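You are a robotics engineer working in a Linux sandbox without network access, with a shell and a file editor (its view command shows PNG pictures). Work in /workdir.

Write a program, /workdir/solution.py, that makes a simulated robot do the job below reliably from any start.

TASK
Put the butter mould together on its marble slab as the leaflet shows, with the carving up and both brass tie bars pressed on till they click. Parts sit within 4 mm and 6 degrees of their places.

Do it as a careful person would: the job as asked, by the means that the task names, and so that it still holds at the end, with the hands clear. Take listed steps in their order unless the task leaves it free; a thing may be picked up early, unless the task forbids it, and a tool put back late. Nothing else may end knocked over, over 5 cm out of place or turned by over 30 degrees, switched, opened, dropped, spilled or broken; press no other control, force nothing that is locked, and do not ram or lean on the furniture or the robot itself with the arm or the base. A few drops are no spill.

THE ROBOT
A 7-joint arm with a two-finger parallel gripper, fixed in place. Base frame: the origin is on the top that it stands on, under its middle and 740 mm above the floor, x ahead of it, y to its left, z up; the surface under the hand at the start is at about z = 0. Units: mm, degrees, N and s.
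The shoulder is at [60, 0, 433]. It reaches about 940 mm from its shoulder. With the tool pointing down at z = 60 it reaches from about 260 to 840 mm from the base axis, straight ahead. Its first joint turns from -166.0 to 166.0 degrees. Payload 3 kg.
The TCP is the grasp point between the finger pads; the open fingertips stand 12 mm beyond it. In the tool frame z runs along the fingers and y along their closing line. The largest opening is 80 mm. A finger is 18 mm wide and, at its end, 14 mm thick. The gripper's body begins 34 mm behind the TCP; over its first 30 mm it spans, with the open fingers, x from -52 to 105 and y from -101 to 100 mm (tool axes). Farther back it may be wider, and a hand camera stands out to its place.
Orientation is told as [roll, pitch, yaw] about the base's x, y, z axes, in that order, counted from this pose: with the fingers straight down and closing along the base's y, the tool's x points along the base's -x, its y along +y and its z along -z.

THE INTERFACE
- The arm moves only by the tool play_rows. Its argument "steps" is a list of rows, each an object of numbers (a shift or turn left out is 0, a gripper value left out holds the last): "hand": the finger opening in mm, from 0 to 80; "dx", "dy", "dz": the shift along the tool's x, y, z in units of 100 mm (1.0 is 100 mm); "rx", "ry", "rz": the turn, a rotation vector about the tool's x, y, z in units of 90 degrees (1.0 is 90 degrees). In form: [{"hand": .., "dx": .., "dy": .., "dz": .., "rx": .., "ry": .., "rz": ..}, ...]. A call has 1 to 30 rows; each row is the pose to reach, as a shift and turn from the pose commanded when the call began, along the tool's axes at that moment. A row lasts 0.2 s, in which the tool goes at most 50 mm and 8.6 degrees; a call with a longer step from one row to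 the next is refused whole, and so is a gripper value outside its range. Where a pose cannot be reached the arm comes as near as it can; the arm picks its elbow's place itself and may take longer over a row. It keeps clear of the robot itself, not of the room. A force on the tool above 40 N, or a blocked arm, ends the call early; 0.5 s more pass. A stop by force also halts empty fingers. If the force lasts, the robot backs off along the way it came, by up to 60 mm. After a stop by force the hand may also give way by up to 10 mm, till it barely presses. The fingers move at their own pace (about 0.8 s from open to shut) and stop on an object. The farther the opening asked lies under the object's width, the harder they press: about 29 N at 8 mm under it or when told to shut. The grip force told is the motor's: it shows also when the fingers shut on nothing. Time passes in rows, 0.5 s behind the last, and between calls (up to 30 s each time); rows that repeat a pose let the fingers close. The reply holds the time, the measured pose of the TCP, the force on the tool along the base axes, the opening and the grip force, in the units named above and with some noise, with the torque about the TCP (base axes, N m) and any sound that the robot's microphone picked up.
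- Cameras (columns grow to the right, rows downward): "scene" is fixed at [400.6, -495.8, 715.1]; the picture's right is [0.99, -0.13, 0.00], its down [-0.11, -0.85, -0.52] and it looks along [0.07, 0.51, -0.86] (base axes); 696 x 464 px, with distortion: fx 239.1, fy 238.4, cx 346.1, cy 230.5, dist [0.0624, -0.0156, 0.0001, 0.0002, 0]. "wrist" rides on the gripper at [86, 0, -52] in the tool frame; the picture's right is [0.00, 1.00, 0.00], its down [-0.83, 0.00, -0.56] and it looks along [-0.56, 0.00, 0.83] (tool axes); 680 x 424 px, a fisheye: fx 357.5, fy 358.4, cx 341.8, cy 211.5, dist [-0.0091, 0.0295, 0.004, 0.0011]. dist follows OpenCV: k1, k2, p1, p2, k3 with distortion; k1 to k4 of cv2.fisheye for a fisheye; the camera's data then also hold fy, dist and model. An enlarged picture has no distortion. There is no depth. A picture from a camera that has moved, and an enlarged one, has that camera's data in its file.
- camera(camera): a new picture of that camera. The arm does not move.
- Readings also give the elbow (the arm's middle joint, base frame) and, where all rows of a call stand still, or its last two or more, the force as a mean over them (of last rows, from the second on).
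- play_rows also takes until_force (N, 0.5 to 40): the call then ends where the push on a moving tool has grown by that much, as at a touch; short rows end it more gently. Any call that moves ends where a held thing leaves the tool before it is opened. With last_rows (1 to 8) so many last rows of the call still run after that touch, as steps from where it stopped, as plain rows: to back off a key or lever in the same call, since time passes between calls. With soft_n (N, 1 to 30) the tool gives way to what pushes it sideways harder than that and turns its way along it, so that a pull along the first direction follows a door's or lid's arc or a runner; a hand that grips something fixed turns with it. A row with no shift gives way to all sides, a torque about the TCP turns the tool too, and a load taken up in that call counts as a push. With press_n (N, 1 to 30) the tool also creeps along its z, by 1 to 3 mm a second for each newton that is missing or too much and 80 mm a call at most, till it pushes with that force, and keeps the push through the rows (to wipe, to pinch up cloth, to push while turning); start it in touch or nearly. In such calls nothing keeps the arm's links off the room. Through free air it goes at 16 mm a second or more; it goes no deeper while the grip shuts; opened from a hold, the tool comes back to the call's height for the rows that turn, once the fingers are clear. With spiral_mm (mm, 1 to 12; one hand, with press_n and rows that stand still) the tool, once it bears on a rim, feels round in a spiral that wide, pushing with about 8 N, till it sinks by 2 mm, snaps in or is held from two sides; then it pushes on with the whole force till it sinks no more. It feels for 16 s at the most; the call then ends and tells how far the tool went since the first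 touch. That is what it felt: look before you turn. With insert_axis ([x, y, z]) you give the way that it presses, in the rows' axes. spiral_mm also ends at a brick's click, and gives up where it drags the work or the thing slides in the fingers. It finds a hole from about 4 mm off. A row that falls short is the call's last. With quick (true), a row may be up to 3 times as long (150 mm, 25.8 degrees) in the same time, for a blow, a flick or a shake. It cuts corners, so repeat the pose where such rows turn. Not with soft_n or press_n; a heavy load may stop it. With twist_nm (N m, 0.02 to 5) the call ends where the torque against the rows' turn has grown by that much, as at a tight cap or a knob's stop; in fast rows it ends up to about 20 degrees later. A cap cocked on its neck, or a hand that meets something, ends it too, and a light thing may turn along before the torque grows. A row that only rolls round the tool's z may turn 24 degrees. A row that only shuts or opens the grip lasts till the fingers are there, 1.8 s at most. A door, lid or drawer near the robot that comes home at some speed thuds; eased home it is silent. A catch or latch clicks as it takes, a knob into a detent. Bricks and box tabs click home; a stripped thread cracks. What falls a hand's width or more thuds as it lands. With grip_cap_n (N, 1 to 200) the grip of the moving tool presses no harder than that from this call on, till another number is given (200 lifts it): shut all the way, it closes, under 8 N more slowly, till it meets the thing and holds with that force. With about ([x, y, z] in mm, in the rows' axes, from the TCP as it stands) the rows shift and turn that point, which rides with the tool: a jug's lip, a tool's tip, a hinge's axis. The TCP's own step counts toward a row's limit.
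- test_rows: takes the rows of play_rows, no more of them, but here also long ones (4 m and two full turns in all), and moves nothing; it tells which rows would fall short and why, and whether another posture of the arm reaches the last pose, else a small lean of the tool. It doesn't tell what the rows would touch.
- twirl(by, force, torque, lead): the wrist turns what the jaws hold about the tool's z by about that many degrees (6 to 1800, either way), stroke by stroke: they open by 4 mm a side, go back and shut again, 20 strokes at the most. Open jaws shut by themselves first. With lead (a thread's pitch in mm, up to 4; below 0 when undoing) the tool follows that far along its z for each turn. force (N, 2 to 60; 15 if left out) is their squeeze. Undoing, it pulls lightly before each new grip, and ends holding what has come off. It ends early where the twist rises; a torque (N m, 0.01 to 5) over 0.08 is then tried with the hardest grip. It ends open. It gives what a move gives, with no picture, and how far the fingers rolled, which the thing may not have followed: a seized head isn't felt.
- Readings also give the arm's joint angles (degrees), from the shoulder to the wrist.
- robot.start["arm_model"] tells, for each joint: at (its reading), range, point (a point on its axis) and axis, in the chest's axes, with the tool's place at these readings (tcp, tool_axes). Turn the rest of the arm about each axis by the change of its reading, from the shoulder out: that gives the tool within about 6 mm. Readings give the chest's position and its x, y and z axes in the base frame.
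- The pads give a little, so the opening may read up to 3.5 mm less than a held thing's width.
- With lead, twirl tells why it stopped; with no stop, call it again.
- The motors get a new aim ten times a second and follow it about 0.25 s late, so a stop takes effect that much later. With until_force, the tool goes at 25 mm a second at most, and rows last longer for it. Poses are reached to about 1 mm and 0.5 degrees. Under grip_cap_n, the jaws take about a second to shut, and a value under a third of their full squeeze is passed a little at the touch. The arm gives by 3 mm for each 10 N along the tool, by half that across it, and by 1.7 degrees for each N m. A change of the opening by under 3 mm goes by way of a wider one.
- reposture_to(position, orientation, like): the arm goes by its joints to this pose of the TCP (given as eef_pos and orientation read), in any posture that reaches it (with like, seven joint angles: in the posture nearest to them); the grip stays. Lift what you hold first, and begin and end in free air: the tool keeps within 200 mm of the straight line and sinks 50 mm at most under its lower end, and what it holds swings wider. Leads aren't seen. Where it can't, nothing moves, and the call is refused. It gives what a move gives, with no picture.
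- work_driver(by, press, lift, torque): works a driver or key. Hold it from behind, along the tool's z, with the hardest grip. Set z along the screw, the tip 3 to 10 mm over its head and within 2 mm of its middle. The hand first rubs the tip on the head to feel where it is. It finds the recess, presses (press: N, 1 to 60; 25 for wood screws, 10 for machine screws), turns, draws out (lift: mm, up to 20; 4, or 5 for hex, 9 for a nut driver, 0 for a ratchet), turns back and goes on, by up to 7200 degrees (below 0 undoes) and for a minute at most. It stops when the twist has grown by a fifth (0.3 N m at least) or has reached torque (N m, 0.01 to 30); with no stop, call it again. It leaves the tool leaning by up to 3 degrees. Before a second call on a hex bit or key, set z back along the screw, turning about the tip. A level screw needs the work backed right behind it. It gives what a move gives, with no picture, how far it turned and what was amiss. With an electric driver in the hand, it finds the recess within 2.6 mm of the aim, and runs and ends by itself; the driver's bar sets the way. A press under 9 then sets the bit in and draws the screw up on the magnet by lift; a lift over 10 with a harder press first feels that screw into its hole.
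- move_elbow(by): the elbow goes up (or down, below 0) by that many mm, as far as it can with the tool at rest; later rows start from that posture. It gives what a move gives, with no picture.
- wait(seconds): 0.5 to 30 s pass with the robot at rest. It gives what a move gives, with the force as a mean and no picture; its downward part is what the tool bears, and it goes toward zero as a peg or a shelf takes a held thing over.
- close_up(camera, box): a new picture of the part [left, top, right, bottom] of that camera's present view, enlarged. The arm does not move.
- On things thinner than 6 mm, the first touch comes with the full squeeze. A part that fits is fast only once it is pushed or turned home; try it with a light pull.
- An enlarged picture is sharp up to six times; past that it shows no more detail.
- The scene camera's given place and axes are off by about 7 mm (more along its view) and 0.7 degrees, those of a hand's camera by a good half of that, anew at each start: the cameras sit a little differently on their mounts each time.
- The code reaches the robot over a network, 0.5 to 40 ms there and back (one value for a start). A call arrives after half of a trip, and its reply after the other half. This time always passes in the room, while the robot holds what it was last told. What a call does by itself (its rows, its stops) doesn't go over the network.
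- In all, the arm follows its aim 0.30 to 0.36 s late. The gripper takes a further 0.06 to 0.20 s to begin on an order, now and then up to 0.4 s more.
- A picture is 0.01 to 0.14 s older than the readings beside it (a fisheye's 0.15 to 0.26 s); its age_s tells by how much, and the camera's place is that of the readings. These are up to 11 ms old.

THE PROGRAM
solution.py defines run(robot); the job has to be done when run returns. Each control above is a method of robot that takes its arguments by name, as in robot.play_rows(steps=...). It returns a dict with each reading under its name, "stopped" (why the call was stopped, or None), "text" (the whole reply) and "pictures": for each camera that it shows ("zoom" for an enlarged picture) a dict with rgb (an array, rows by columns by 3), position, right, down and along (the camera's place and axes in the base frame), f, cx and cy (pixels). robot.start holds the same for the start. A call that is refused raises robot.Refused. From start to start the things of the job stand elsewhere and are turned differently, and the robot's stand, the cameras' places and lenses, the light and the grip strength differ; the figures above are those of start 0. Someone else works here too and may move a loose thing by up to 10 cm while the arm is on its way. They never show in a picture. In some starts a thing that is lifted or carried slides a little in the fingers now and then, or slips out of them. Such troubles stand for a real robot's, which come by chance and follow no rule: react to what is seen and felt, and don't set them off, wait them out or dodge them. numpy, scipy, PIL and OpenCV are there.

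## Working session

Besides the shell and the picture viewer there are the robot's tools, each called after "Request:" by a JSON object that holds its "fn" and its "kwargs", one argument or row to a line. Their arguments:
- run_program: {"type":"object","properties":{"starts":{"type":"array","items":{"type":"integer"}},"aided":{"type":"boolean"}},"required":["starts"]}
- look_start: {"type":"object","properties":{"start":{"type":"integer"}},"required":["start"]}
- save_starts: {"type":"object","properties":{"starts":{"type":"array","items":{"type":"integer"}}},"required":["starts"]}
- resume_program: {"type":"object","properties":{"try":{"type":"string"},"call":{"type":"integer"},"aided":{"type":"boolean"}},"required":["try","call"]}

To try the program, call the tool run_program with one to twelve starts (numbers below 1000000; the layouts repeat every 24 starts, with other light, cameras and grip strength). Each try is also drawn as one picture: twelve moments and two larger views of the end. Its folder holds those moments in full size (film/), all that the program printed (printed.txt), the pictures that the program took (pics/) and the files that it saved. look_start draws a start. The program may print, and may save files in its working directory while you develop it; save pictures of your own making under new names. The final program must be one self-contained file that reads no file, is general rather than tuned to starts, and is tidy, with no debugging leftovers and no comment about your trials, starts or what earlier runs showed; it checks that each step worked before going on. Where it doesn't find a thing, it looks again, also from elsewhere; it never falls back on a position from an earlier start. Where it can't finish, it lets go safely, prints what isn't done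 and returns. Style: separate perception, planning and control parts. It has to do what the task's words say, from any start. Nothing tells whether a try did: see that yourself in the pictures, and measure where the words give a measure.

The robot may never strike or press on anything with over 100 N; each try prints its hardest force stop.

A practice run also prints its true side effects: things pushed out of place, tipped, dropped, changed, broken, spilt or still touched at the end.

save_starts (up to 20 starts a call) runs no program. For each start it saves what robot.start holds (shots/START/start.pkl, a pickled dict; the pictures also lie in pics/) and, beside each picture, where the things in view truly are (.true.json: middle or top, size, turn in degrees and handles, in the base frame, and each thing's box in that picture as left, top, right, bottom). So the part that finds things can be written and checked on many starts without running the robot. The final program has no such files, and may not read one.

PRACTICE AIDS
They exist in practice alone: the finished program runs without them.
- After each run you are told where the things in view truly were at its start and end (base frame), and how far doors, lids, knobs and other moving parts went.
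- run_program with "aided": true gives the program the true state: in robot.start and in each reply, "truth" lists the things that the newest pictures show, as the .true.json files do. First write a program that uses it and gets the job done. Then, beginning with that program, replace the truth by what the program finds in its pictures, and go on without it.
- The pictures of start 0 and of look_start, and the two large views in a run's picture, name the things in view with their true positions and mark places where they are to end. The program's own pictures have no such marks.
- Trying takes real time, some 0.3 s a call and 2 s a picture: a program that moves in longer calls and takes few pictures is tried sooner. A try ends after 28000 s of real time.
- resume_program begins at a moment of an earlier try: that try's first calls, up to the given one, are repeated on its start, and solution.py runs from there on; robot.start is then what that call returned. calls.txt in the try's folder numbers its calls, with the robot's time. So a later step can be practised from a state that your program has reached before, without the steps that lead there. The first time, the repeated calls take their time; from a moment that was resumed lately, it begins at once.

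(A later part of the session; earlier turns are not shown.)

```bash
cd /workdir && cat src/d_scene.py
```

```text
# ======================================================================================
# Perception: finding things and keeping track of them
# ======================================================================================


class Chart:
    """Several pictures merged into level maps of the table, one for each material and height."""

    CELL = 3.0
    COARSE = 4

    def __init__(self, views, centre=(370, 0), reach=(630, 950)):
        self.views = views
        self.corner = np.array(centre[:2], float) - reach
        self.cells = [self.COARSE * int(2 * r / self.CELL / self.COARSE) for r in reach]
        lines = [low + self.CELL * (np.arange(0, n, self.COARSE) + (self.COARSE - 1) / 2)
                 for low, n in zip(self.corner, self.cells)]
        self.coarse = np.stack(np.meshgrid(*lines, [0.0]), axis=-1)[:, :, 0]
        self.lookups, self.spaces = {}, {}

    def samples(self, material, height):
        """For each view, the likeness of each cell, and whether the cell is in sight."""
        if height not in self.lookups:
            points = self.coarse + height * UP
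            self.lookups[height] = [(view.project(points).astype(np.float32), np.float32(view.sees(points, margin=3)))
                                    for view in self.views]
        found = [cv2.remap(likeness(material, view.rgb, view.lens), cv2.resize(pixels, self.cells), None, cv2.INTER_LINEAR)
                 for view, (pixels, _) in zip(self.views, self.lookups[height])]
        return np.array(found), np.array([cv2.resize(seen, self.cells) > 0.99 for _, seen in self.lookups[height]])

    def open_space(self, height):
        """Where some view sees through to the table."""
        if height not in self.spaces:
            found, seen = self.samples("table", height)
            self.spaces[height] = (found * seen).max(axis=0)
        return self.spaces[height]

    def layer(self, material, height):
        found, seen = self.samples(material, height)
        return (found * seen).sum(axis=0) / np.maximum(seen.sum(axis=0), 1) * (1 - self.open_space(height))

    def patch(self, yaw, radius, xs, ys):
        """A soft mask of a rectangle that is turned by `yaw`."""
        line = np.arange(-radius, radius + 1) * self.CELL
        x, y = np.meshgrid(line, line)
        cos, sin = np.cos(np.radians(yaw)), np.sin(np.radians(yaw))
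        mask = 1.0
        for value, (low, high) in ((cos * x + sin * y, xs), (cos * y - sin * x, ys)):
            mask = mask * ramp(np.minimum(value - low, high - value), -self.CELL / 2, self.CELL / 2)
        return mask.astype(np.float32)

    def peaks(self, layer, regions, yaws, allowed=1.0):
        """The poses, best first, at which the weighted means of a layer over some rectangles add up highest."""
        radius = int(max(np.hypot(np.abs(xs).max(), np.abs(ys).max()) for _, xs, ys in regions) / self.CELL) + 1
        best, best_yaw = np.full(layer.shape, -1.0, np.float32), np.zeros(layer.shape)
        size = [fft.next_fast_len(n + 2 * radius, real=True) for n in layer.shape]
        spectrum = fft.rfft2(layer.astype(np.float32), size)
        for yaw in yaws:
            patches = [(weight, self.patch(yaw, radius, xs, ys)) for weight, xs, ys in regions]
            kernel = sum(weight * patch / patch.sum() for weight, patch in patches)
            score = fft.irfft2(spectrum * fft.rfft2(kernel[::-1, ::-1], size), size)
            score = score[radius:radius + layer.shape[0], radius:radius + layer.shape[1]]
            best_yaw[score > best] = yaw
            best = np.maximum(best, score)
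        best = best * allowed
        rows, columns = np.nonzero((best == ndimage.maximum_filter(best, 9)) & (best > 0.15))
        order = np.argsort(-best[rows, columns])[:12]
        return [(float(best[row, column]),
                 flat_pose(*(self.corner + self.CELL * np.array([column, row])), 0, best_yaw[row, column]))
                for row, column in zip(rows[order], columns[order])]

    def footprints(self, layer, length, width):
        """Where a layer shows a free-standing rectangle of this size on the table."""
        x, y = length / 2, width / 2
        regions = [(1.0, (-x, x), (-y, y))]
        regions += [(-0.3, (-x, x), ys) for ys in ((y + 3, y + 12), (-y - 12, -y - 3))]
        regions += [(-0.2, xs, (-y, y)) for xs in ((x + 3, x + 12), (-x - 12, -x - 3))]
        table_near = ndimage.uniform_filter(self.open_space(0), int((length + 120) / self.CELL))
        return self.peaks(layer, regions, np.arange(0, 180, min(6.0, 600 / length)), ramp(table_near, 0.1, 0.25))

    def candidates(self, shape):
        """Likely poses of a thing that stands on the table or in the board stand, best first."""
        length, width, height = shape.size
        if shape is SIDE:
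            layer = self.layer("light wood", height + 2) * (1 - self.open_space(20))
        elif shape is END:
            layer = np.minimum(self.layer("dark wood", height + 2), self.layer("dark wood", 28))
        else:
            material = "light wood" if shape.material == "wood" else shape.material
            layer = self.layer(material, min(height, 14) if shape is not SLAB else 20) * (1 - self.open_space(4))
        return self.footprints(layer, length, width)

    def table(self):
        """A map of the table's top, without a strip along its edges."""
        gaps = ndimage.distance_transform_edt(self.open_space(0) < 0.5) * self.CELL
        return ndimage.distance_transform_edt(ndimage.binary_fill_holes(gaps < 30)) * self.CELL > 60

    def blobs(self, material):
        """Places where something of this material lies on the table, the plainest first."""
        layer = self.layer(material, 10) * (1 - self.open_space(4))
        table_near = ramp(ndimage.uniform_filter(self.open_space(0), 60), 0.3, 0.5)
        return [pose[:3, 3] for _, pose in self.peaks(layer, [(1.0, (-20, 20), (-20, 20))], [0], table_near)]

    def cells_at(self, points):
        """The rows and the columns of some points."""
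        places = np.clip(np.rint((points[:, :2] - self.corner) / self.CELL), 0, np.array(self.cells) - 1).astype(int)
        return places[:, 1], places[:, 0]

    def leaflet(self):
        """The leaflet's pose, from its foot line."""
        layer = (1 - self.open_space(0)) * ramp(ndimage.maximum_filter(self.layer("paper", 0), 5), 0.1, 0.5)
        regions = [(1.0, (-205, 205), (2, 45)), (-0.6, (-205, 205), (-25, -2)),
                   (-0.2, (215, 250), (2, 30)), (-0.2, (-250, -215), (2, 30))]
        table_near = ramp(ndimage.uniform_filter(self.open_space(0), 60), 0.05, 0.15)
        for score, pose in self.peaks(layer, regions, np.arange(0, 360, 3.0), table_near):
            if score > 0.5 and inverse(pose)[1, 3] < 0:
                return pose
        return None


@dataclass(eq=False)
class Thing:
    shape: Shape
    pose: np.ndarray
    seat: np.ndarray = None     # its pose in the slab's frame, once it is built in
    fast: bool = False          # whether it has clicked home

    def blocks(self):
        return moved(self.shape.blocks, self.pose)

    def middle(self):
        return (self.pose @ self.shape.middle())[:3, 3]

    def attitude(self):
        return attitude(self.shape, self.pose)


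def nearest_views(views, point, count):
    seeing = [view for view in views if view.sees(point[None], margin=10)[0]]
    return sorted(seeing, key=lambda view: np.linalg.norm(view.eye() - point))[:count]


def mean_colours(view, pose, spots, spread):
    """The mean colour round each of some spots on a level face, and whether all of them are in sight."""
    around = np.array([(x, y, 0) for x in (-spread, 0, spread) for y in (-spread, 0, spread)])
    points = transform(pose, np.array(spots, float)[:, None] + around)
    return view.colours(view.project(points)).mean(axis=1), view.sees(points).all()


def groove_evidence(pose, views):
    """Above zero if a side board's grooves are in the +y face of this pose, below zero if in the other."""
    evidence = 0.0
    for view, end in itertools.product(views, (-1, 1)):
        spots = [(end * x, side * 6.5, BOARD_HEIGHT) for side in (1, -1) for x in (GROOVE_X, GROOVE_X - 11)]
        colours, seen = mean_colours(view, pose, spots, 1.0)
        if seen:
            logs = np.log(colours + 4)
            closeness = 200 / np.linalg.norm(view.eye() - transform(pose, spots[0]))
            evidence += closeness ** 2 * (np.linalg.norm(logs[0] - logs[1]) - np.linalg.norm(logs[2] - logs[3]))
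    return evidence


def knob_evidence(pose, views):
    """Near 1 if something wooden stands where the press has its knob, near 0 if some view sees past it."""
    spots = [(x, y, KNOB_HEIGHT + 6) for x, y in rectangle(8, 8)]
    samples = [mean_colours(view, pose, spots, 2.0) + (view.lens,) for view in views]
    return min((likeness("wood", colours, lens).mean() for colours, seen, lens in samples if seen), default=0.5)


def carving_evidence(pose, views):
    """How much darker than the bare wood the two ears of corn of the carving are."""
    spots = [(x, y, PLATE_HEIGHT) for y in (0, -14, 14) for x in (-33, 33)]
    samples = [mean_colours(view, pose, spots, 2.5) for view in views]
    rows = [np.log(colours.mean(axis=1) + 4).reshape(3, 2) for colours, seen in samples if seen]
    return float(np.median([(row[1:].min(axis=0) - row[0]).min() for row in rows])) if rows else 0.0


def mark_evidence(shape, pose, views):
    """Above zero if the views show a part's dark marks where this pose has them, below zero if that face is bare."""
    normal, marks, bare, spread = MARKS[shape]
    contrasts = []
    for view in views:
        colours, seen = mean_colours(view, pose, marks + bare, spread)
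        if seen and unit(transform(inverse(pose), view.eye())) @ normal > 0.3:
            shades = np.log(colours.mean(axis=1) + 4).reshape(-1, 2)
            contrasts.append((shades[1:].min(axis=0) - shades[0]).min())
    return float(np.median(contrasts)) - 0.06 if contrasts else 0.0


def levelled(shape, pose):
    """A pose that is all but level, made quite level, and set on the surface that it all but touches."""
    middle = pose @ shape.middle()
    up = middle[:3, np.abs(middle[2, :3]).argmax()]
    lean = np.degrees(np.cross(up * np.sign(up[2]), UP))
    if np.linalg.norm(lean) > 5:
        return pose
    pose = shift(*middle[:3, 3]) @ turn(*lean) @ shift(*-middle[:3, 3]) @ pose
    drop = min(np.array([0, STAND_FLOOR, STAND.size[2], SLAB_TOP]) - lowest(moved(shape.blocks, pose)), key=abs)
    return shift(z=drop) @ pose if abs(drop) < 3 else pose


class Scene:
    """What is known of the things on the table."""

    KIT = {PLATE: 1, SIDE: 2, END: 2, BAR: 2, PRESS: 1}     # in the order of the leaflet
    SUPPORT = 0.45

    def __init__(self):
        self.slab = self.leaflet = self.stand = self.chart = self.table = None
        self.explored = False
        self.parts = []
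        self.leads = []         # the shapes of parts to look for, each with the place where it was last known

    def things(self):
        return [thing for thing in [self.slab, self.leaflet, self.stand] + self.parts if thing is not None]

    def obstacles(self, *without):
        return [block for thing in self.things() if thing not in without for block in thing.blocks()]

    def loose(self, shape=None):
        return [part for part in self.parts if part.seat is None and shape in (None, part.shape)]

    def missing(self, shape):
        return self.KIT[shape] - sum(part.shape is shape for part in self.parts)

    def next_shape(self):
        """What the leaflet asks for next; None when all is built in."""
        return next((shape for shape, count in self.KIT.items() if len(self.built(shape)) < count), None)

    def on_slab(self, part):
        return separation(part.blocks(), [OVER_SLAB.moved(self.slab.pose)]) < 0

    def forget(self, part):
        self.parts.remove(part)
        self.leads.append((part.shape, part.middle() * (1, 1, 0) + 20 * UP))

    def built(self, shape=None):
        return [part for part in self.parts if part.seat is not None and shape in (None, part.shape)]

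    def is_free(self, seat, shape):
        return not any(np.allclose(part.seat[:3, 3], seat[:3, 3]) for part in self.built(shape))

    def is_table(self, points):
        """Whether all the points lie well inside the table's edges."""
        return self.table[self.chart.cells_at(points)].all()

    def set_slab(self, pose):
        self.slab = self.slab or Thing(SLAB, pose)
        self.slab.pose = pose
        for part in self.built():
            part.pose = pose @ part.seat

    def build_in(self, part, seat):
        part.seat, part.pose = seat, self.slab.pose @ seat

    def find_room(self, views):
        """Finds the table's top and the leaflet in views of the whole table."""
        self.chart = Chart(views)
        self.table = self.chart.table()
        pose = self.chart.leaflet()
        if pose is not None:
            self.leaflet = Thing(LEAFLET, pose)

    def find_slab(self, views):
        """Tells whether the slab was found."""
        for _, pose in Chart(self.screened(views)).candidates(SLAB)[:3]:
            fit = fit_lying(SLAB, pose, nearest_views(views, pose[:3, 3] + SLAB_TOP * UP, 1), 15)
            if fit.support > 0.35:
                if self.slab and np.dot(fit.pose[:3, 0], self.slab.pose[:3, 0]) < 0:
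                    fit.pose = fit.pose @ turn(z=180)
                self.set_slab(fit.pose)
                return True
        return False

    def screened(self, views):
        """The views with the leaflet, whose drawings look like parts, blanked out."""
        return [view.behind(self.leaflet.blocks()) for view in views] if self.leaflet else views

    def in_stand(self, pose):
        return self.stand is not None and self.stand.blocks()[0].distance(pose[:3, 3] * (1, 1, 0) + UP) < 0

    def find_parts(self, views, *area):
        """Adds the missing parts that the views show."""
        views = self.screened(views)
        chart = Chart(views, *area)
        for shape in (SIDE, END, BAR):
            if self.missing(shape):
                self.parts += self.confirm(shape, chart.candidates(shape), views, self.missing(shape))
        lacking = [shape for shape in (PLATE, PRESS) if self.missing(shape)]
        if lacking:
            found = self.confirm(PLATE, chart.candidates(PLATE), views, len(lacking))
            found.sort(key=lambda thing: self.press_evidence(thing.pose, views))
            if len(found) < len(lacking):
                lacking = [PRESS if self.press_evidence(thing.pose, views) > 0.5 else PLATE for thing in found]
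            for shape, thing in zip(lacking, found):
                thing.shape = shape
                self.locate(thing, nearest_views(views, thing.middle(), 3), 5)
                self.parts.append(thing)

    @staticmethod
    def press_evidence(pose, views):
        return knob_evidence(pose, views) - 3 * carving_evidence(pose, nearest_views(views, pose[:3, 3], 3))

    def find_stand(self, views, *area):
        views = self.screened(views)
        chart, blocks, best = Chart(views, *area), self.obstacles(self.stand), 0.6
        for score, pose in chart.footprints(chart.layer("any wood", 14), *STAND.size[:2])[:2]:
            near = nearest_views(views, pose[:3, 3] + 20 * UP, 2)
            for fit in (fit_lying(STAND, pose @ turn(z=flip), near, 15, blocks) for flip in (0, 180)):
                if score + fit.support > best:
                    best, self.stand = score + fit.support, Thing(STAND, fit.pose)

    def follow_stand(self, views):
        """Updates the stand's pose if the views show it."""
        fit = self.fit(self.stand, views, 12)
        if fit.support > self.SUPPORT and fit.doubt < 1:
            self.stand.pose = fit.pose
        elif fit.support < 0.7 * self.SUPPORT and fit.count > 200:
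            self.find_stand(views, self.stand.middle(), (300, 300))

    def confirm(self, shape, candidates, views, count):
        """The best candidates whose edges show in the pictures and that keep clear of known things."""
        ranked = []
        for score, pose in candidates[:count + 3]:
            thing = Thing(shape, pose @ shift(z=STAND_FLOOR * self.in_stand(pose)))
            if score > 0.4 * candidates[0][0] and separation(thing.blocks(), self.obstacles(self.stand)) > -6:
                fit = self.fit(thing, nearest_views(views, thing.middle(), 3), 8)
                if fit.support > 0.8 * self.SUPPORT:
                    ranked.append((score + fit.support, Thing(shape, fit.pose)))
        chosen = []
        for _, thing in sorted(ranked, key=lambda entry: -entry[0]):
            if all(separation(thing.blocks(), other.blocks()) > 2 for other in chosen):
                chosen.append(thing)
        return chosen[:count]

    def fit(self, thing, views, reach):
        """Matches a thing, near where it is thought to be, against the views."""
        blocks = self.obstacles(thing)
        fit = fit_lying(thing.shape, thing.pose, views, reach, blocks)
        if thing.shape is SIDE and thing.attitude() == UPRIGHT and groove_evidence(fit.pose, views) < 0:
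            fit = fit_lying(SIDE, fit.pose @ turn(z=180), views, 3, blocks)
        return fit

    def find_fallen(self, shape, place, views):
        """Adds a missing part that lies, in whatever way, near a place; tells which, or None."""
        blocks, views = self.obstacles(), self.screened(views)
        hunt, best, part = Hunt(shape, place, views, self.things()), 0.7, None
        for pose, heading in itertools.product(hunt.best(4), LOOKALIKES[shape][:2]):
            fit = refine_pose(shape, shape.turned(pose, heading), views, (3, 3, 3, 5, 5, 5), blocks, shape.middle())
            merit = fit.support + hunt.scores((fit.pose @ shape.middle())[None])[0]
            if merit > best and fit.support > 0.8 * self.SUPPORT and fit.doubt < 4:
                best, part = merit, Thing(shape, shape.righted(levelled(shape, fit.pose)))
        if part is not None:
            self.parts.append(part)
        return part

    def orient(self, part, views):
        """Settles which face of a bar has the holes, or of the plate the carving."""
        views = [view.behind(self.obstacles(part)) for view in views]
        poses = [part.shape.turned(part.pose, heading) for heading in LOOKALIKES[part.shape]]
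        part.pose = max(poses, key=lambda pose: mark_evidence(part.shape, pose, views) + 0.01 * pose[2, 2])

    def review(self, fallen, views):
        """Follows the things that a fallen part may have knocked, and forgets the parts that are gone."""
        if separation(fallen.blocks(), self.slab.blocks()) < 40:
            self.locate_mould(views)
        for part in self.loose():
            if part is not fallen and separation(fallen.blocks(), part.blocks()) < 70:
                fit = self.fit(part, views, 12)
                if fit.support > 0.8 * self.SUPPORT:
                    part.pose = fit.pose
                elif fit.count > 40:
                    self.forget(part)

    def strays(self, shape, views):
        """Places where views of the whole table show a part's material, but nothing is known."""
        places = []
        for place in Chart(self.screened(views)).blobs(shape.material):
            known = min(block.distance(place + 5 * UP) for block in self.obstacles() + ROBOT_FOOT)
            if known > 15 and all(np.linalg.norm(place - other) > 120 for other in places):
                places.append(place + 20 * UP)
        return places[:2]

    def locate(self, thing, views, reach):
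        """Updates a thing's pose; tells whether it was there."""
        fit = self.fit(thing, views, reach)
        there = fit.support > self.SUPPORT and fit.doubt < 2.5
        if there:
            thing.pose = fit.pose
        return there

    def mould(self, *without):
        """The slab and the parts that are built in, as one shape."""
        return replace(SLAB, members=[(part.shape, part.seat) for part in self.built() if part not in without])

    def locate_mould(self, views, *without):
        """Updates the slab's pose, as these views see it; tells whether it was there."""
        mould, pose = self.mould(*without), self.slab.pose
        blocks = [block for part in self.loose() + list(without) for block in part.blocks()]
        pose = shift(z=-pose[2, 3]) @ pose
        fits = [refine_pose(mould, search_pose(mould, pose, views, ranges, blocks), views, (5, 5, 1.5, 0, 0, 2), blocks)
                for ranges in ((3, 3, 2, 0, 0, 1), (10, 10, 0, 0, 0, 4))]
        fit = max(fits, key=lambda fit: fit.support)
        there = fit.support > self.SUPPORT and fit.doubt < 1.5
        if there:
            self.set_slab(fit.pose)
        return there

    def locate_held(self, part, tool, views):
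        """Updates the pose of a part that is between the fingers; tells whether it was seen there."""
        shape, held, knob = part.shape, inverse(tool) @ part.pose, part.shape is PRESS
        pivot = shape.middle() @ turn(*-rotation_vector(held))
        freedom = (2, 2, 2, 3, 3, 4) if knob else (2, 0.3, 1.5, 0.5, 1.5, 1.5)
        best = refine_pose(shape, part.pose, views, freedom, (), pivot)
        bar = max(best.support + 0.08, 0.5)
        for swings, good in (((0, -10, 10, -20, 20), 0.75), (range(-90, 91, 10), self.SUPPORT)):
            for swing in swings if best.support < good else ():
                start = tool @ turn(y=swing) @ held
                sinks = (start @ shape.middle())[2, 3] < part.middle()[2] + 1
                if sinks or abs(swing) <= 20:
                    start = search_pose(shape, start, views, (7, 6 * knob, 8, 0, 6, 6 * knob), (), pivot)
                    fit = refine_pose(shape, start, views, freedom, (), pivot)
                    if fit.support > bar + abs(swing) / 500 and fit.count > 30:
                        best, bar = fit, fit.support
        if best.support > self.SUPPORT:
            part.pose = best.pose
        return best.support > self.SUPPORT

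    def seating(self, part, views):
        """How a part that was let go at its seat lies: the fit of its pose."""
        blocks, home = self.obstacles(part), self.slab.pose @ part.seat
        freedom = (1.5, 1.5, 3, 1, 3, 1.5)
        near = refine_pose(part.shape, home, views, freedom, blocks)
        raised = search_pose(part.shape, shift(z=6) @ home, views, (2, 2, 7, 0, 5, 0), blocks)
        raised = refine_pose(part.shape, raised, views, freedom, blocks)
        return raised if raised.support > near.support + 0.08 else near

    def is_home(self, part, views):
        """Whether a part that was built in looks as it should; a bar must also have clicked."""
        self.locate_mould(views, part)
        fit = self.seating(part, views)
        offset = inverse(part.pose) @ fit.pose
        placed = fit.support > 0.8 * self.SUPPORT and offset[2, 3] < 2.2 and is_near(np.eye(4), offset, 4, 2.5)
        return (placed or fit.count < 25) and (part.fast or part.shape is not BAR)
```

```bash
cd /workdir && sed -n 318,342p src/e_planning.py; cat src/c_vision.py
```

```text
                corner[1:3] = radius or corner[1], max(corner[2], height)
            poses = [pose for leg in zip(corners, corners[1:]) for pose in self.kinematics.arc(*leg)]
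            if (all(self.is_airy(pose, start, end) for pose in poses[:-1])
                    and all(self.posture(pose) is not None for pose in poses[:-1])):
                return poses
        return None

    def is_airy(self, pose, start, end):
        """Whether a pose of a route has room to spare; less will do near the route's ends."""
        travelled = min(np.linalg.norm((pose - other)[:3, 3]) for other in (start, end))
        floor = min(CRUISE - 5, self.lowest(start) + 0.5 * travelled - 5)
        return self.lowest(pose) > floor and self.fits(pose, min(15.0, 0.15 * travelled - 2))

    def viewpoint(self, target, distance, yaw, pitch):
        """A roomy pose that looks at the target about as asked; None if there is none."""
        options = itertools.product((0, 25, -25, 50, -50, 90, -90, 180), (0, 15, -15, -30, 30), (0, 35, -35, 70, -70),
                                    (1.0, 1.3, 1.7))
        for swerve, nod, spin, farther in sorted(options, key=lambda way: np.abs(way) @ (0.5, 1, 0.2, 60)):
            pose = camera_pose(target, distance * farther, yaw + swerve, pitch + nod, spin)
            bearing, radius = self.kinematics.polar(pose)[:2]
            if (radius > 230 and abs(bearing - self.kinematics.bearing(target)) < 60 and abs(bearing) < 135
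                    and lean_of(pose) < 46 and self.lowest(pose) > CRUISE + 15 and self.fits(pose, 25)
                    and not any(block.hides((pose @ CAMERA)[:3, 3], target[None], 0)[0] for block in ROBOT_FOOT)
                    and self.roomy_posture(pose) is not None):
                return pose

# ======================================================================================
# Perception: pictures, colours and edge matching
# ======================================================================================


class Lens:
    """What is learnt about one camera during the job: its mounting error and its colour cast."""

    def __init__(self):
        self.mount = np.zeros(6)
        self.table = np.log([84.0, 96.0, 82.0])

    def learn_table(self, views):
        logs = np.log(np.concatenate([view.rgb[::4, ::4].reshape(-1, 3) for view in views]) + 4)
        green = (logs[:, 0] < logs[:, 1] - 0.04) & (logs[:, 2] < logs[:, 1] + 0.02)
        if green.any():
            level = np.median(logs[green, 1])
            self.table = level + np.median(logs[green] - logs[green, 1:2], axis=0)


class View:
    """One picture with its camera."""

    def __init__(self, picture, lens, covers=()):
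        self.lens = lens
        self.covers = list(covers)
        self.rgb = cv2.GaussianBlur(np.asarray(picture["rgb"], np.float32), (0, 0), 0.7)
        self.height, self.width = self.rgb.shape[:2]
        self.focal = np.array([picture["f"], picture.get("fy", picture["f"])], float)
        self.centre = np.array([picture["cx"], picture["cy"]], float)
        self.fisheye = np.array(picture["dist"], float) if picture.get("model") == "fisheye" else None
        left, _, right = np.linalg.svd(np.column_stack([picture["right"], picture["down"], picture["along"]]))
        self.given = shift(*picture["position"])
        self.given[:3, :3] = left @ right

    def behind(self, blocks):
        """The same view with more things in the way."""
        view = copy.copy(self)
        view.covers = self.covers + list(blocks)
        return view

    def pose(self, mount=None):
        return self.given @ nudge(self.lens.mount if mount is None else mount)

    def eye(self):
        return self.pose()[:3, 3]

    def project(self, points, mount=None):
        local = transform(inverse(self.pose(mount)), points)
        depth = np.maximum(local[..., 2:], 1e-3)
        if self.fisheye is None:
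            return self.centre + self.focal * local[..., :2] / depth
        radius = np.maximum(np.linalg.norm(local[..., :2], axis=-1, keepdims=True), 1e-6)
        return self.centre + self.focal * local[..., :2] * (self.bend(np.arctan2(radius, depth)) / radius)

    def bend(self, angle):
        return angle * np.polyval(np.r_[self.fisheye[::-1], 1], angle * angle)

    def rays(self, pixels):
        """The directions in which pixels of a fisheye picture look."""
        flat, angles = (pixels - self.centre) / self.focal, np.linspace(0, 1.4, 100)
        angle = np.interp(np.linalg.norm(flat, axis=-1, keepdims=True), self.bend(angles), angles)
        return np.concatenate([np.sin(angle) * unit(flat), np.cos(angle)], axis=-1) @ self.pose()[:3, :3].T

    def contains(self, pixels, border=2.0):
        return ((pixels >= border) & (pixels <= np.array([self.width, self.height]) - 1 - border)).all(axis=-1)

    def sees(self, points, blocks=(), margin=1.0):
        seen = self.contains(self.project(points))
        eye = self.eye()
        for block in itertools.chain(self.covers, blocks):
            seen &= ~block.hides(eye, points, margin)
        return seen

    def colours(self, pixels):
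        """The colours at a two-dimensional array of pixel places."""
        return cv2.remap(self.rgb, pixels.astype(np.float32), None, cv2.INTER_LINEAR, borderMode=cv2.BORDER_REPLICATE)


def ramp(value, low, high):
    return np.clip((value - low) / (high - low), 0, 1)


def likeness(material, colours, lens):
    """How much (0 to 1) the colours look like a material, judged against the green of the table."""
    red, light, blue = np.moveaxis(np.log(colours + 4) - lens.table.astype(np.float32), -1, 0)
    red, blue = red - light, blue - light
    glare = ramp(np.maximum(colours[..., 0], colours[..., 1]), 235, 250)
    if material == "table":
        return ramp(red, 0.11, 0.06) * ramp(blue, -0.2, -0.12) * (1 - glare)
    if material == "marble":
        return ramp(red, 0.04, 0.1) * ramp(red, 0.28, 0.22) * ramp(blue, 0.0, 0.06)
    if material == "paper":
        return ramp(red, 0.07, 0.11) * ramp(red, 0.28, 0.22) * ramp(blue, -0.08, -0.02) * ramp(light, -0.1, 0.2)
    if material == "brass":
        return ramp(red, 0.0, 0.1) * ramp(blue, -0.16, -0.26)
    if material == "dark wood":
        return ramp(red, 0.18, 0.26) * ramp(red + 2 * blue, 0.05, 0.35) * ramp(light, 0.25, -0.05)
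    wood = np.maximum(ramp(red, 0.18, 0.26), glare * ramp(blue, 0.12, 0.05)) * ramp(blue, -0.3, -0.2)
    return wood * ramp(light, -0.1, 0.2) if material == "light wood" else wood


class EdgeProbe:
    """How strongly a picture changes along a line across each visible edge point of a part."""

    STEP = 0.5

    def __init__(self, view, shape, pose, reach, blocks=()):
        self.view = view
        eye = transform(inverse(pose), view.eye())
        lines = [self._edges(shape, eye, view.focal[0]), self._rods(shape, eye)]
        lines += [self._knob(*shape.knob, eye)] if shape.knob else []
        points, along, across, outline = (np.concatenate(part) for part in zip(*lines))
        keep = view.sees(transform(pose, points), blocks)
        self.points, self.outline = points[keep], outline[keep]
        self.count = len(self.points)
        if not self.count:
            return

        self.pixels = view.project(transform(pose, self.points))
        tangent = unit(view.project(transform(pose, self.points + along[keep])) - self.pixels)
        outward = view.project(transform(pose, self.points + across[keep])) - self.pixels
        self.normals = tangent[:, ::-1] * (-1, 1)
        self.scale = (self.normals * outward).sum(axis=1)
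        self.normals *= np.sign(self.scale)[:, None]
        self.scale = np.abs(self.scale)
        self._measure(shape.material, tangent, reach)

    @staticmethod
    def _edges(shape, eye, focal):
        """The edges that face the eye: points, directions, outward directions, and which are on the outline."""
        points, along, face, other = np.moveaxis(shape.edges, 1, 0)
        sight = unit(eye - points)
        facing = np.stack([(face * sight).sum(axis=1), (other * sight).sum(axis=1)])
        outline, drawn = facing.min(axis=0) <= 0, (face == other).all(axis=1)
        across = unit(np.cross(along, sight))
        across *= np.sign((across * (face + other)).sum(axis=1, keepdims=True) + 1e-9)
        keep = (facing.max(axis=0) > 0) & (np.abs((along * sight).sum(axis=1)) < 0.95)
        keep &= ~((facing > 0) & (facing < 0.06)).any(axis=0)
        keep &= ~drawn | (focal * facing[0] > 2.2 * np.linalg.norm(eye - points, axis=1))
        for block in shape.blocks:
            keep &= ~block.hides(eye, points, -0.2)
        rounded = shape.rounding * (np.where(outline[:, None], across, unit(face + other)) - face - other)
        return (points + rounded * ~drawn[:, None])[keep], along[keep], across[keep], outline[keep]

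    @staticmethod
    def _rods(shape, eye):
        """The same for both flanks of the rods."""
        rods = shape.rods[np.abs(unit(eye - shape.rods[:, :3])[:, 2]) < 0.97]
        across = unit(np.cross(UP, eye - rods[:, :3]))
        rods, across = np.r_[rods, rods], np.r_[across, -across]
        return rods[:, :3] + rods[:, 3:] * across, np.tile(UP, (len(rods), 1)), across, np.ones(len(rods), bool)

    @staticmethod
    def _knob(height, radius, half_height, eye):
        """The same for the outline of a knob."""
        radii = np.array([radius, radius, half_height])
        sight = (eye - height * UP) / radii
        first = unit(np.cross(sight, (0.6, 0.8, 0)))
        angles = np.linspace(0, 2 * np.pi, 48, endpoint=False)[:, None]
        ring = np.cos(angles) * first + np.sin(angles) * np.cross(unit(sight), first)
        rim = sight / (sight @ sight) + np.sqrt(1 - 1 / (sight @ sight)) * ring
        return height * UP + rim * radii, unit(np.cross(sight, ring) * radii), unit(rim / radii), np.ones(48, bool)

    def _measure(self, material, tangent, reach):
        """Edge strength (0 to 1) over the offsets, in pixels; the part's colour must lie just inside."""
        self.half = int(np.ceil((reach * self.scale.max() + 4) / self.STEP))
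        self.offsets = np.arange(-self.half, self.half + 1) * self.STEP
        line = self.pixels[:, None] + self.offsets[:, None] * self.normals[:, None]
        colours = np.mean([self.view.colours(line + k * (self.scale[:, None] * tangent)[:, None])
                           for k in np.linspace(-0.8, 0.8, 5)], axis=0)
        change = ndimage.gaussian_filter1d(colours, 1.5, axis=1, order=1) / self.STEP
        grey = change.mean(axis=2, keepdims=True)
        self.change = np.linalg.norm(grey + 2.5 * (change - grey), axis=2) / np.sqrt(3)
        contrast = self.change / (20 + np.median(colours.mean(axis=2), axis=1, keepdims=True))
        inside = np.roll(likeness(material, colours, self.view.lens), 5, axis=1)
        self.strength = contrast ** 2 / (contrast ** 2 + 0.02 ** 2) * (0.25 + 0.75 * inside)
        self.strength *= self.view.contains(line)
        self.peaks = (self.change >= np.roll(self.change, 1, axis=1)) & (self.change > np.roll(self.change, -1, axis=1))
        self.peaks[:, :2] = self.peaks[:, -2:] = False

    def displacement(self, pose, mount=None):
        """How far, in pixels, each edge point lies along its line when the part has this pose."""
        return ((self.view.project(transform(pose, self.points), mount) - self.pixels) * self.normals).sum(axis=1)

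    def votes(self, trials, slope, slack):
        """For each trial step of the pose, the sum of the edge strengths near where it puts the points."""
        width = int(2 * slack * np.median(self.scale) / self.STEP) | 1
        ridge = ndimage.maximum_filter1d(self.strength * self.peaks, width, axis=1)
        ridge = ndimage.uniform_filter1d(ridge, width, axis=1)
        return sum(line.take(np.rint(trials @ rate / self.STEP).astype(int) + self.half, mode="clip")
                   for line, rate in zip(ridge, slope))

    def match(self, displacement, tolerance):
        """The offset and the strength of the best edge near each displacement."""
        spread = np.maximum(tolerance * self.scale, 1.0)[:, None]
        merit = self.peaks * self.strength * np.sqrt(self.change)
        merit = merit * np.exp(-0.5 * ((self.offsets - displacement[:, None]) / spread) ** 2)
        rows, best = np.arange(self.count), np.clip(merit.argmax(axis=1), 1, 2 * self.half - 1)
        before, here, after = (self.change[rows, best + k] for k in (-1, 0, 1))
        fraction = np.clip(0.5 * (before - after) / np.minimum(before - 2 * here + after, -1e-6), -1, 1)
        found = self.offsets[best] + fraction * self.STEP
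        near = np.clip(1 - ((found - displacement) / (2 * spread[:, 0])) ** 2, 0, 1) ** 2
        return found, self.strength[rows, best] * self.peaks[rows, best] * near


def slopes(function, size):
    """The value of a function at zero and its derivatives there."""
    value = function(np.zeros(size))
    return value, np.stack([(function(0.01 * step) - value) / 0.01 for step in np.eye(size)], axis=-1)


@dataclass
class Fit:
    pose: np.ndarray
    support: float = 0.0        # share of the visible edge points that found an edge in the pictures
    count: int = 0              # visible edge points
    doubt: float = np.inf       # how far the part's corners could be off, given the edges that were found


def make_probes(views, shape, pose, reach, blocks):
    members, probes = [(shape, np.eye(4))] + shape.members, []
    for index, (member, seat) in enumerate(members):
        others = [block for other, place in members[:index] + members[index + 1:]
                  for block in moved(other.blocks, pose @ place)]
        for view in views:
            probes.append(EdgeProbe(view, member, pose @ seat, reach, list(blocks) + others))
            probes[-1].points = transform(seat, probes[-1].points)
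    return [probe for probe in probes if probe.count]


def search_pose(shape, pose, views, ranges, blocks=(), pivot=np.eye(4)):
    """The pose, within `ranges` (three shifts and three turns about `pivot`), whose edges get the most votes."""
    ranges = np.array(ranges, float)
    lever = np.r_[1, 1, 1, np.full(3, np.radians(shape.size[0] / 2))]
    travel = ranges * lever
    probes = make_probes(views, shape, pose, np.linalg.norm(travel[:3]) + travel[3:].max(), blocks)
    if not probes:
        return pose
    step = max(0.8, (np.prod(2 * travel[travel > 0]) / 6000) ** (1 / np.count_nonzero(travel)))
    axes = [np.linspace(-r, r, 2 * int(np.ceil(t / step)) + 1) for r, t in zip(ranges, travel)]
    trials = np.stack(np.meshgrid(*axes), axis=-1).reshape(-1, 6).astype(np.float32)
    votes = 0
    for probe in probes:
        _, slope = slopes(lambda twist: probe.displacement(nudged(pose, twist, pivot)), 6)
        votes = votes + probe.votes(trials, slope.astype(np.float32), 0.6 * step)
    votes = votes * (1 - 0.03 * np.linalg.norm(trials / np.maximum(ranges, 1e-6), axis=1))
    return nudged(pose, trials[votes.argmax()], pivot)


def refine_pose(shape, pose, views, freedom, blocks=(), pivot=np.eye(4)):
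    """Pulls the model's edges onto the pictures' edges; `freedom` is the expected error of each coordinate."""
    probes = make_probes(views, shape, pose, 4.0, blocks)
    if not probes:
        return Fit(pose)
    stiffness = np.diag(1 / np.maximum(np.array(freedom, float), 1e-3) ** 2)
    total = np.zeros(6)
    for tolerance in (1.5, 1.0, 0.7, 0.5, 0.4, 0.4):
        normal, pull, weights = stiffness.copy(), -stiffness @ total, []
        for probe in probes:
            value, slope = slopes(lambda twist: probe.displacement(nudged(pose, twist, pivot)), 6)
            found, weight = probe.match(value, tolerance)
            weights.append(weight)
            weight = weight * np.where(probe.outline, 1.0, 0.5) / (1.0 + (0.7 * probe.scale) ** 2)
            normal += slope.T @ (slope * weight[:, None])
            pull += slope.T @ (weight * (found - value))
        twist = np.linalg.solve(normal, pull)
        pose, total = nudged(pose, twist, pivot), total + twist
    lever = np.r_[1, 1, 1, np.full(3, np.radians(shape.size[0] / 2))]
    doubt = np.sqrt(np.diag(np.linalg.inv(normal))) * lever
    weights = np.concatenate(weights)
    return Fit(pose, float(weights.mean()), len(weights), float(doubt.max()))


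def fit_lying(shape, pose, views, reach, blocks=()):
    """Locates a thing whose height and tilt are known."""
    swing = min(20.0, 0.7 * np.degrees(reach / (shape.size[0] / 2)))
    level = shape.middle() @ turn(*-rotation_vector(pose))
    pose = search_pose(shape, pose, views, (reach, reach, 0, 0, 0, swing), blocks, level)
    return refine_pose(shape, pose, views, (10, 10, 0, 0, 0, 10), blocks, level)


def calibrate_mount(slab_pose, views, blocks=()):
    """Finds the slab's pose, and the camera's mounting error, from views of the slab from several sides."""
    lens = views[0].lens
    stiffness = np.diag(1 / np.array([20, 20, 10, 4, 4, 8, 0.5, 0.5, 0.5]) ** 2)
    planar = [0, 1, 5]

    def displacement(probe, step):
        twist = np.zeros(6)
        twist[planar] = step[:3]
        return probe.displacement(slab_pose @ nudge(twist), lens.mount + step[3:])

    for tolerance in (2.0, 1.0, 0.6, 0.5, 0.5):
        normal, pull = stiffness.copy(), -stiffness @ np.r_[0, 0, 0, lens.mount]
        weights = []
        for view in views:
            guess = slab_pose
            if tolerance > 0.9:
                guess = search_pose(SLAB, guess, [view], (7 * tolerance, 7 * tolerance, 0, 0, 0, 2), blocks)
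                guess = refine_pose(SLAB, guess, [view], (5, 5, 8, 0, 0, 2), blocks).pose
            for probe in make_probes([view], SLAB, guess, 4.0, blocks):
                found, weight = probe.match(np.zeros(probe.count), min(tolerance, 1.0))
                weights.append(weight)
                weight = weight * np.where(probe.outline, 1.0, 0.3) / (1.0 + (0.7 * probe.scale) ** 2)
                value, slope = slopes(lambda step: displacement(probe, step), 9)
                normal += slope.T @ (slope * weight[:, None])
                pull += slope.T @ (weight * (found - value))
        step = np.linalg.solve(normal, pull)
        slab_pose = slab_pose @ flat_pose(step[0], step[1], 0, step[2])
        lens.mount = lens.mount + step[3:]
    weights = np.concatenate(weights)
    return Fit(slab_pose, float(weights.mean()), len(weights), 0.0)
```

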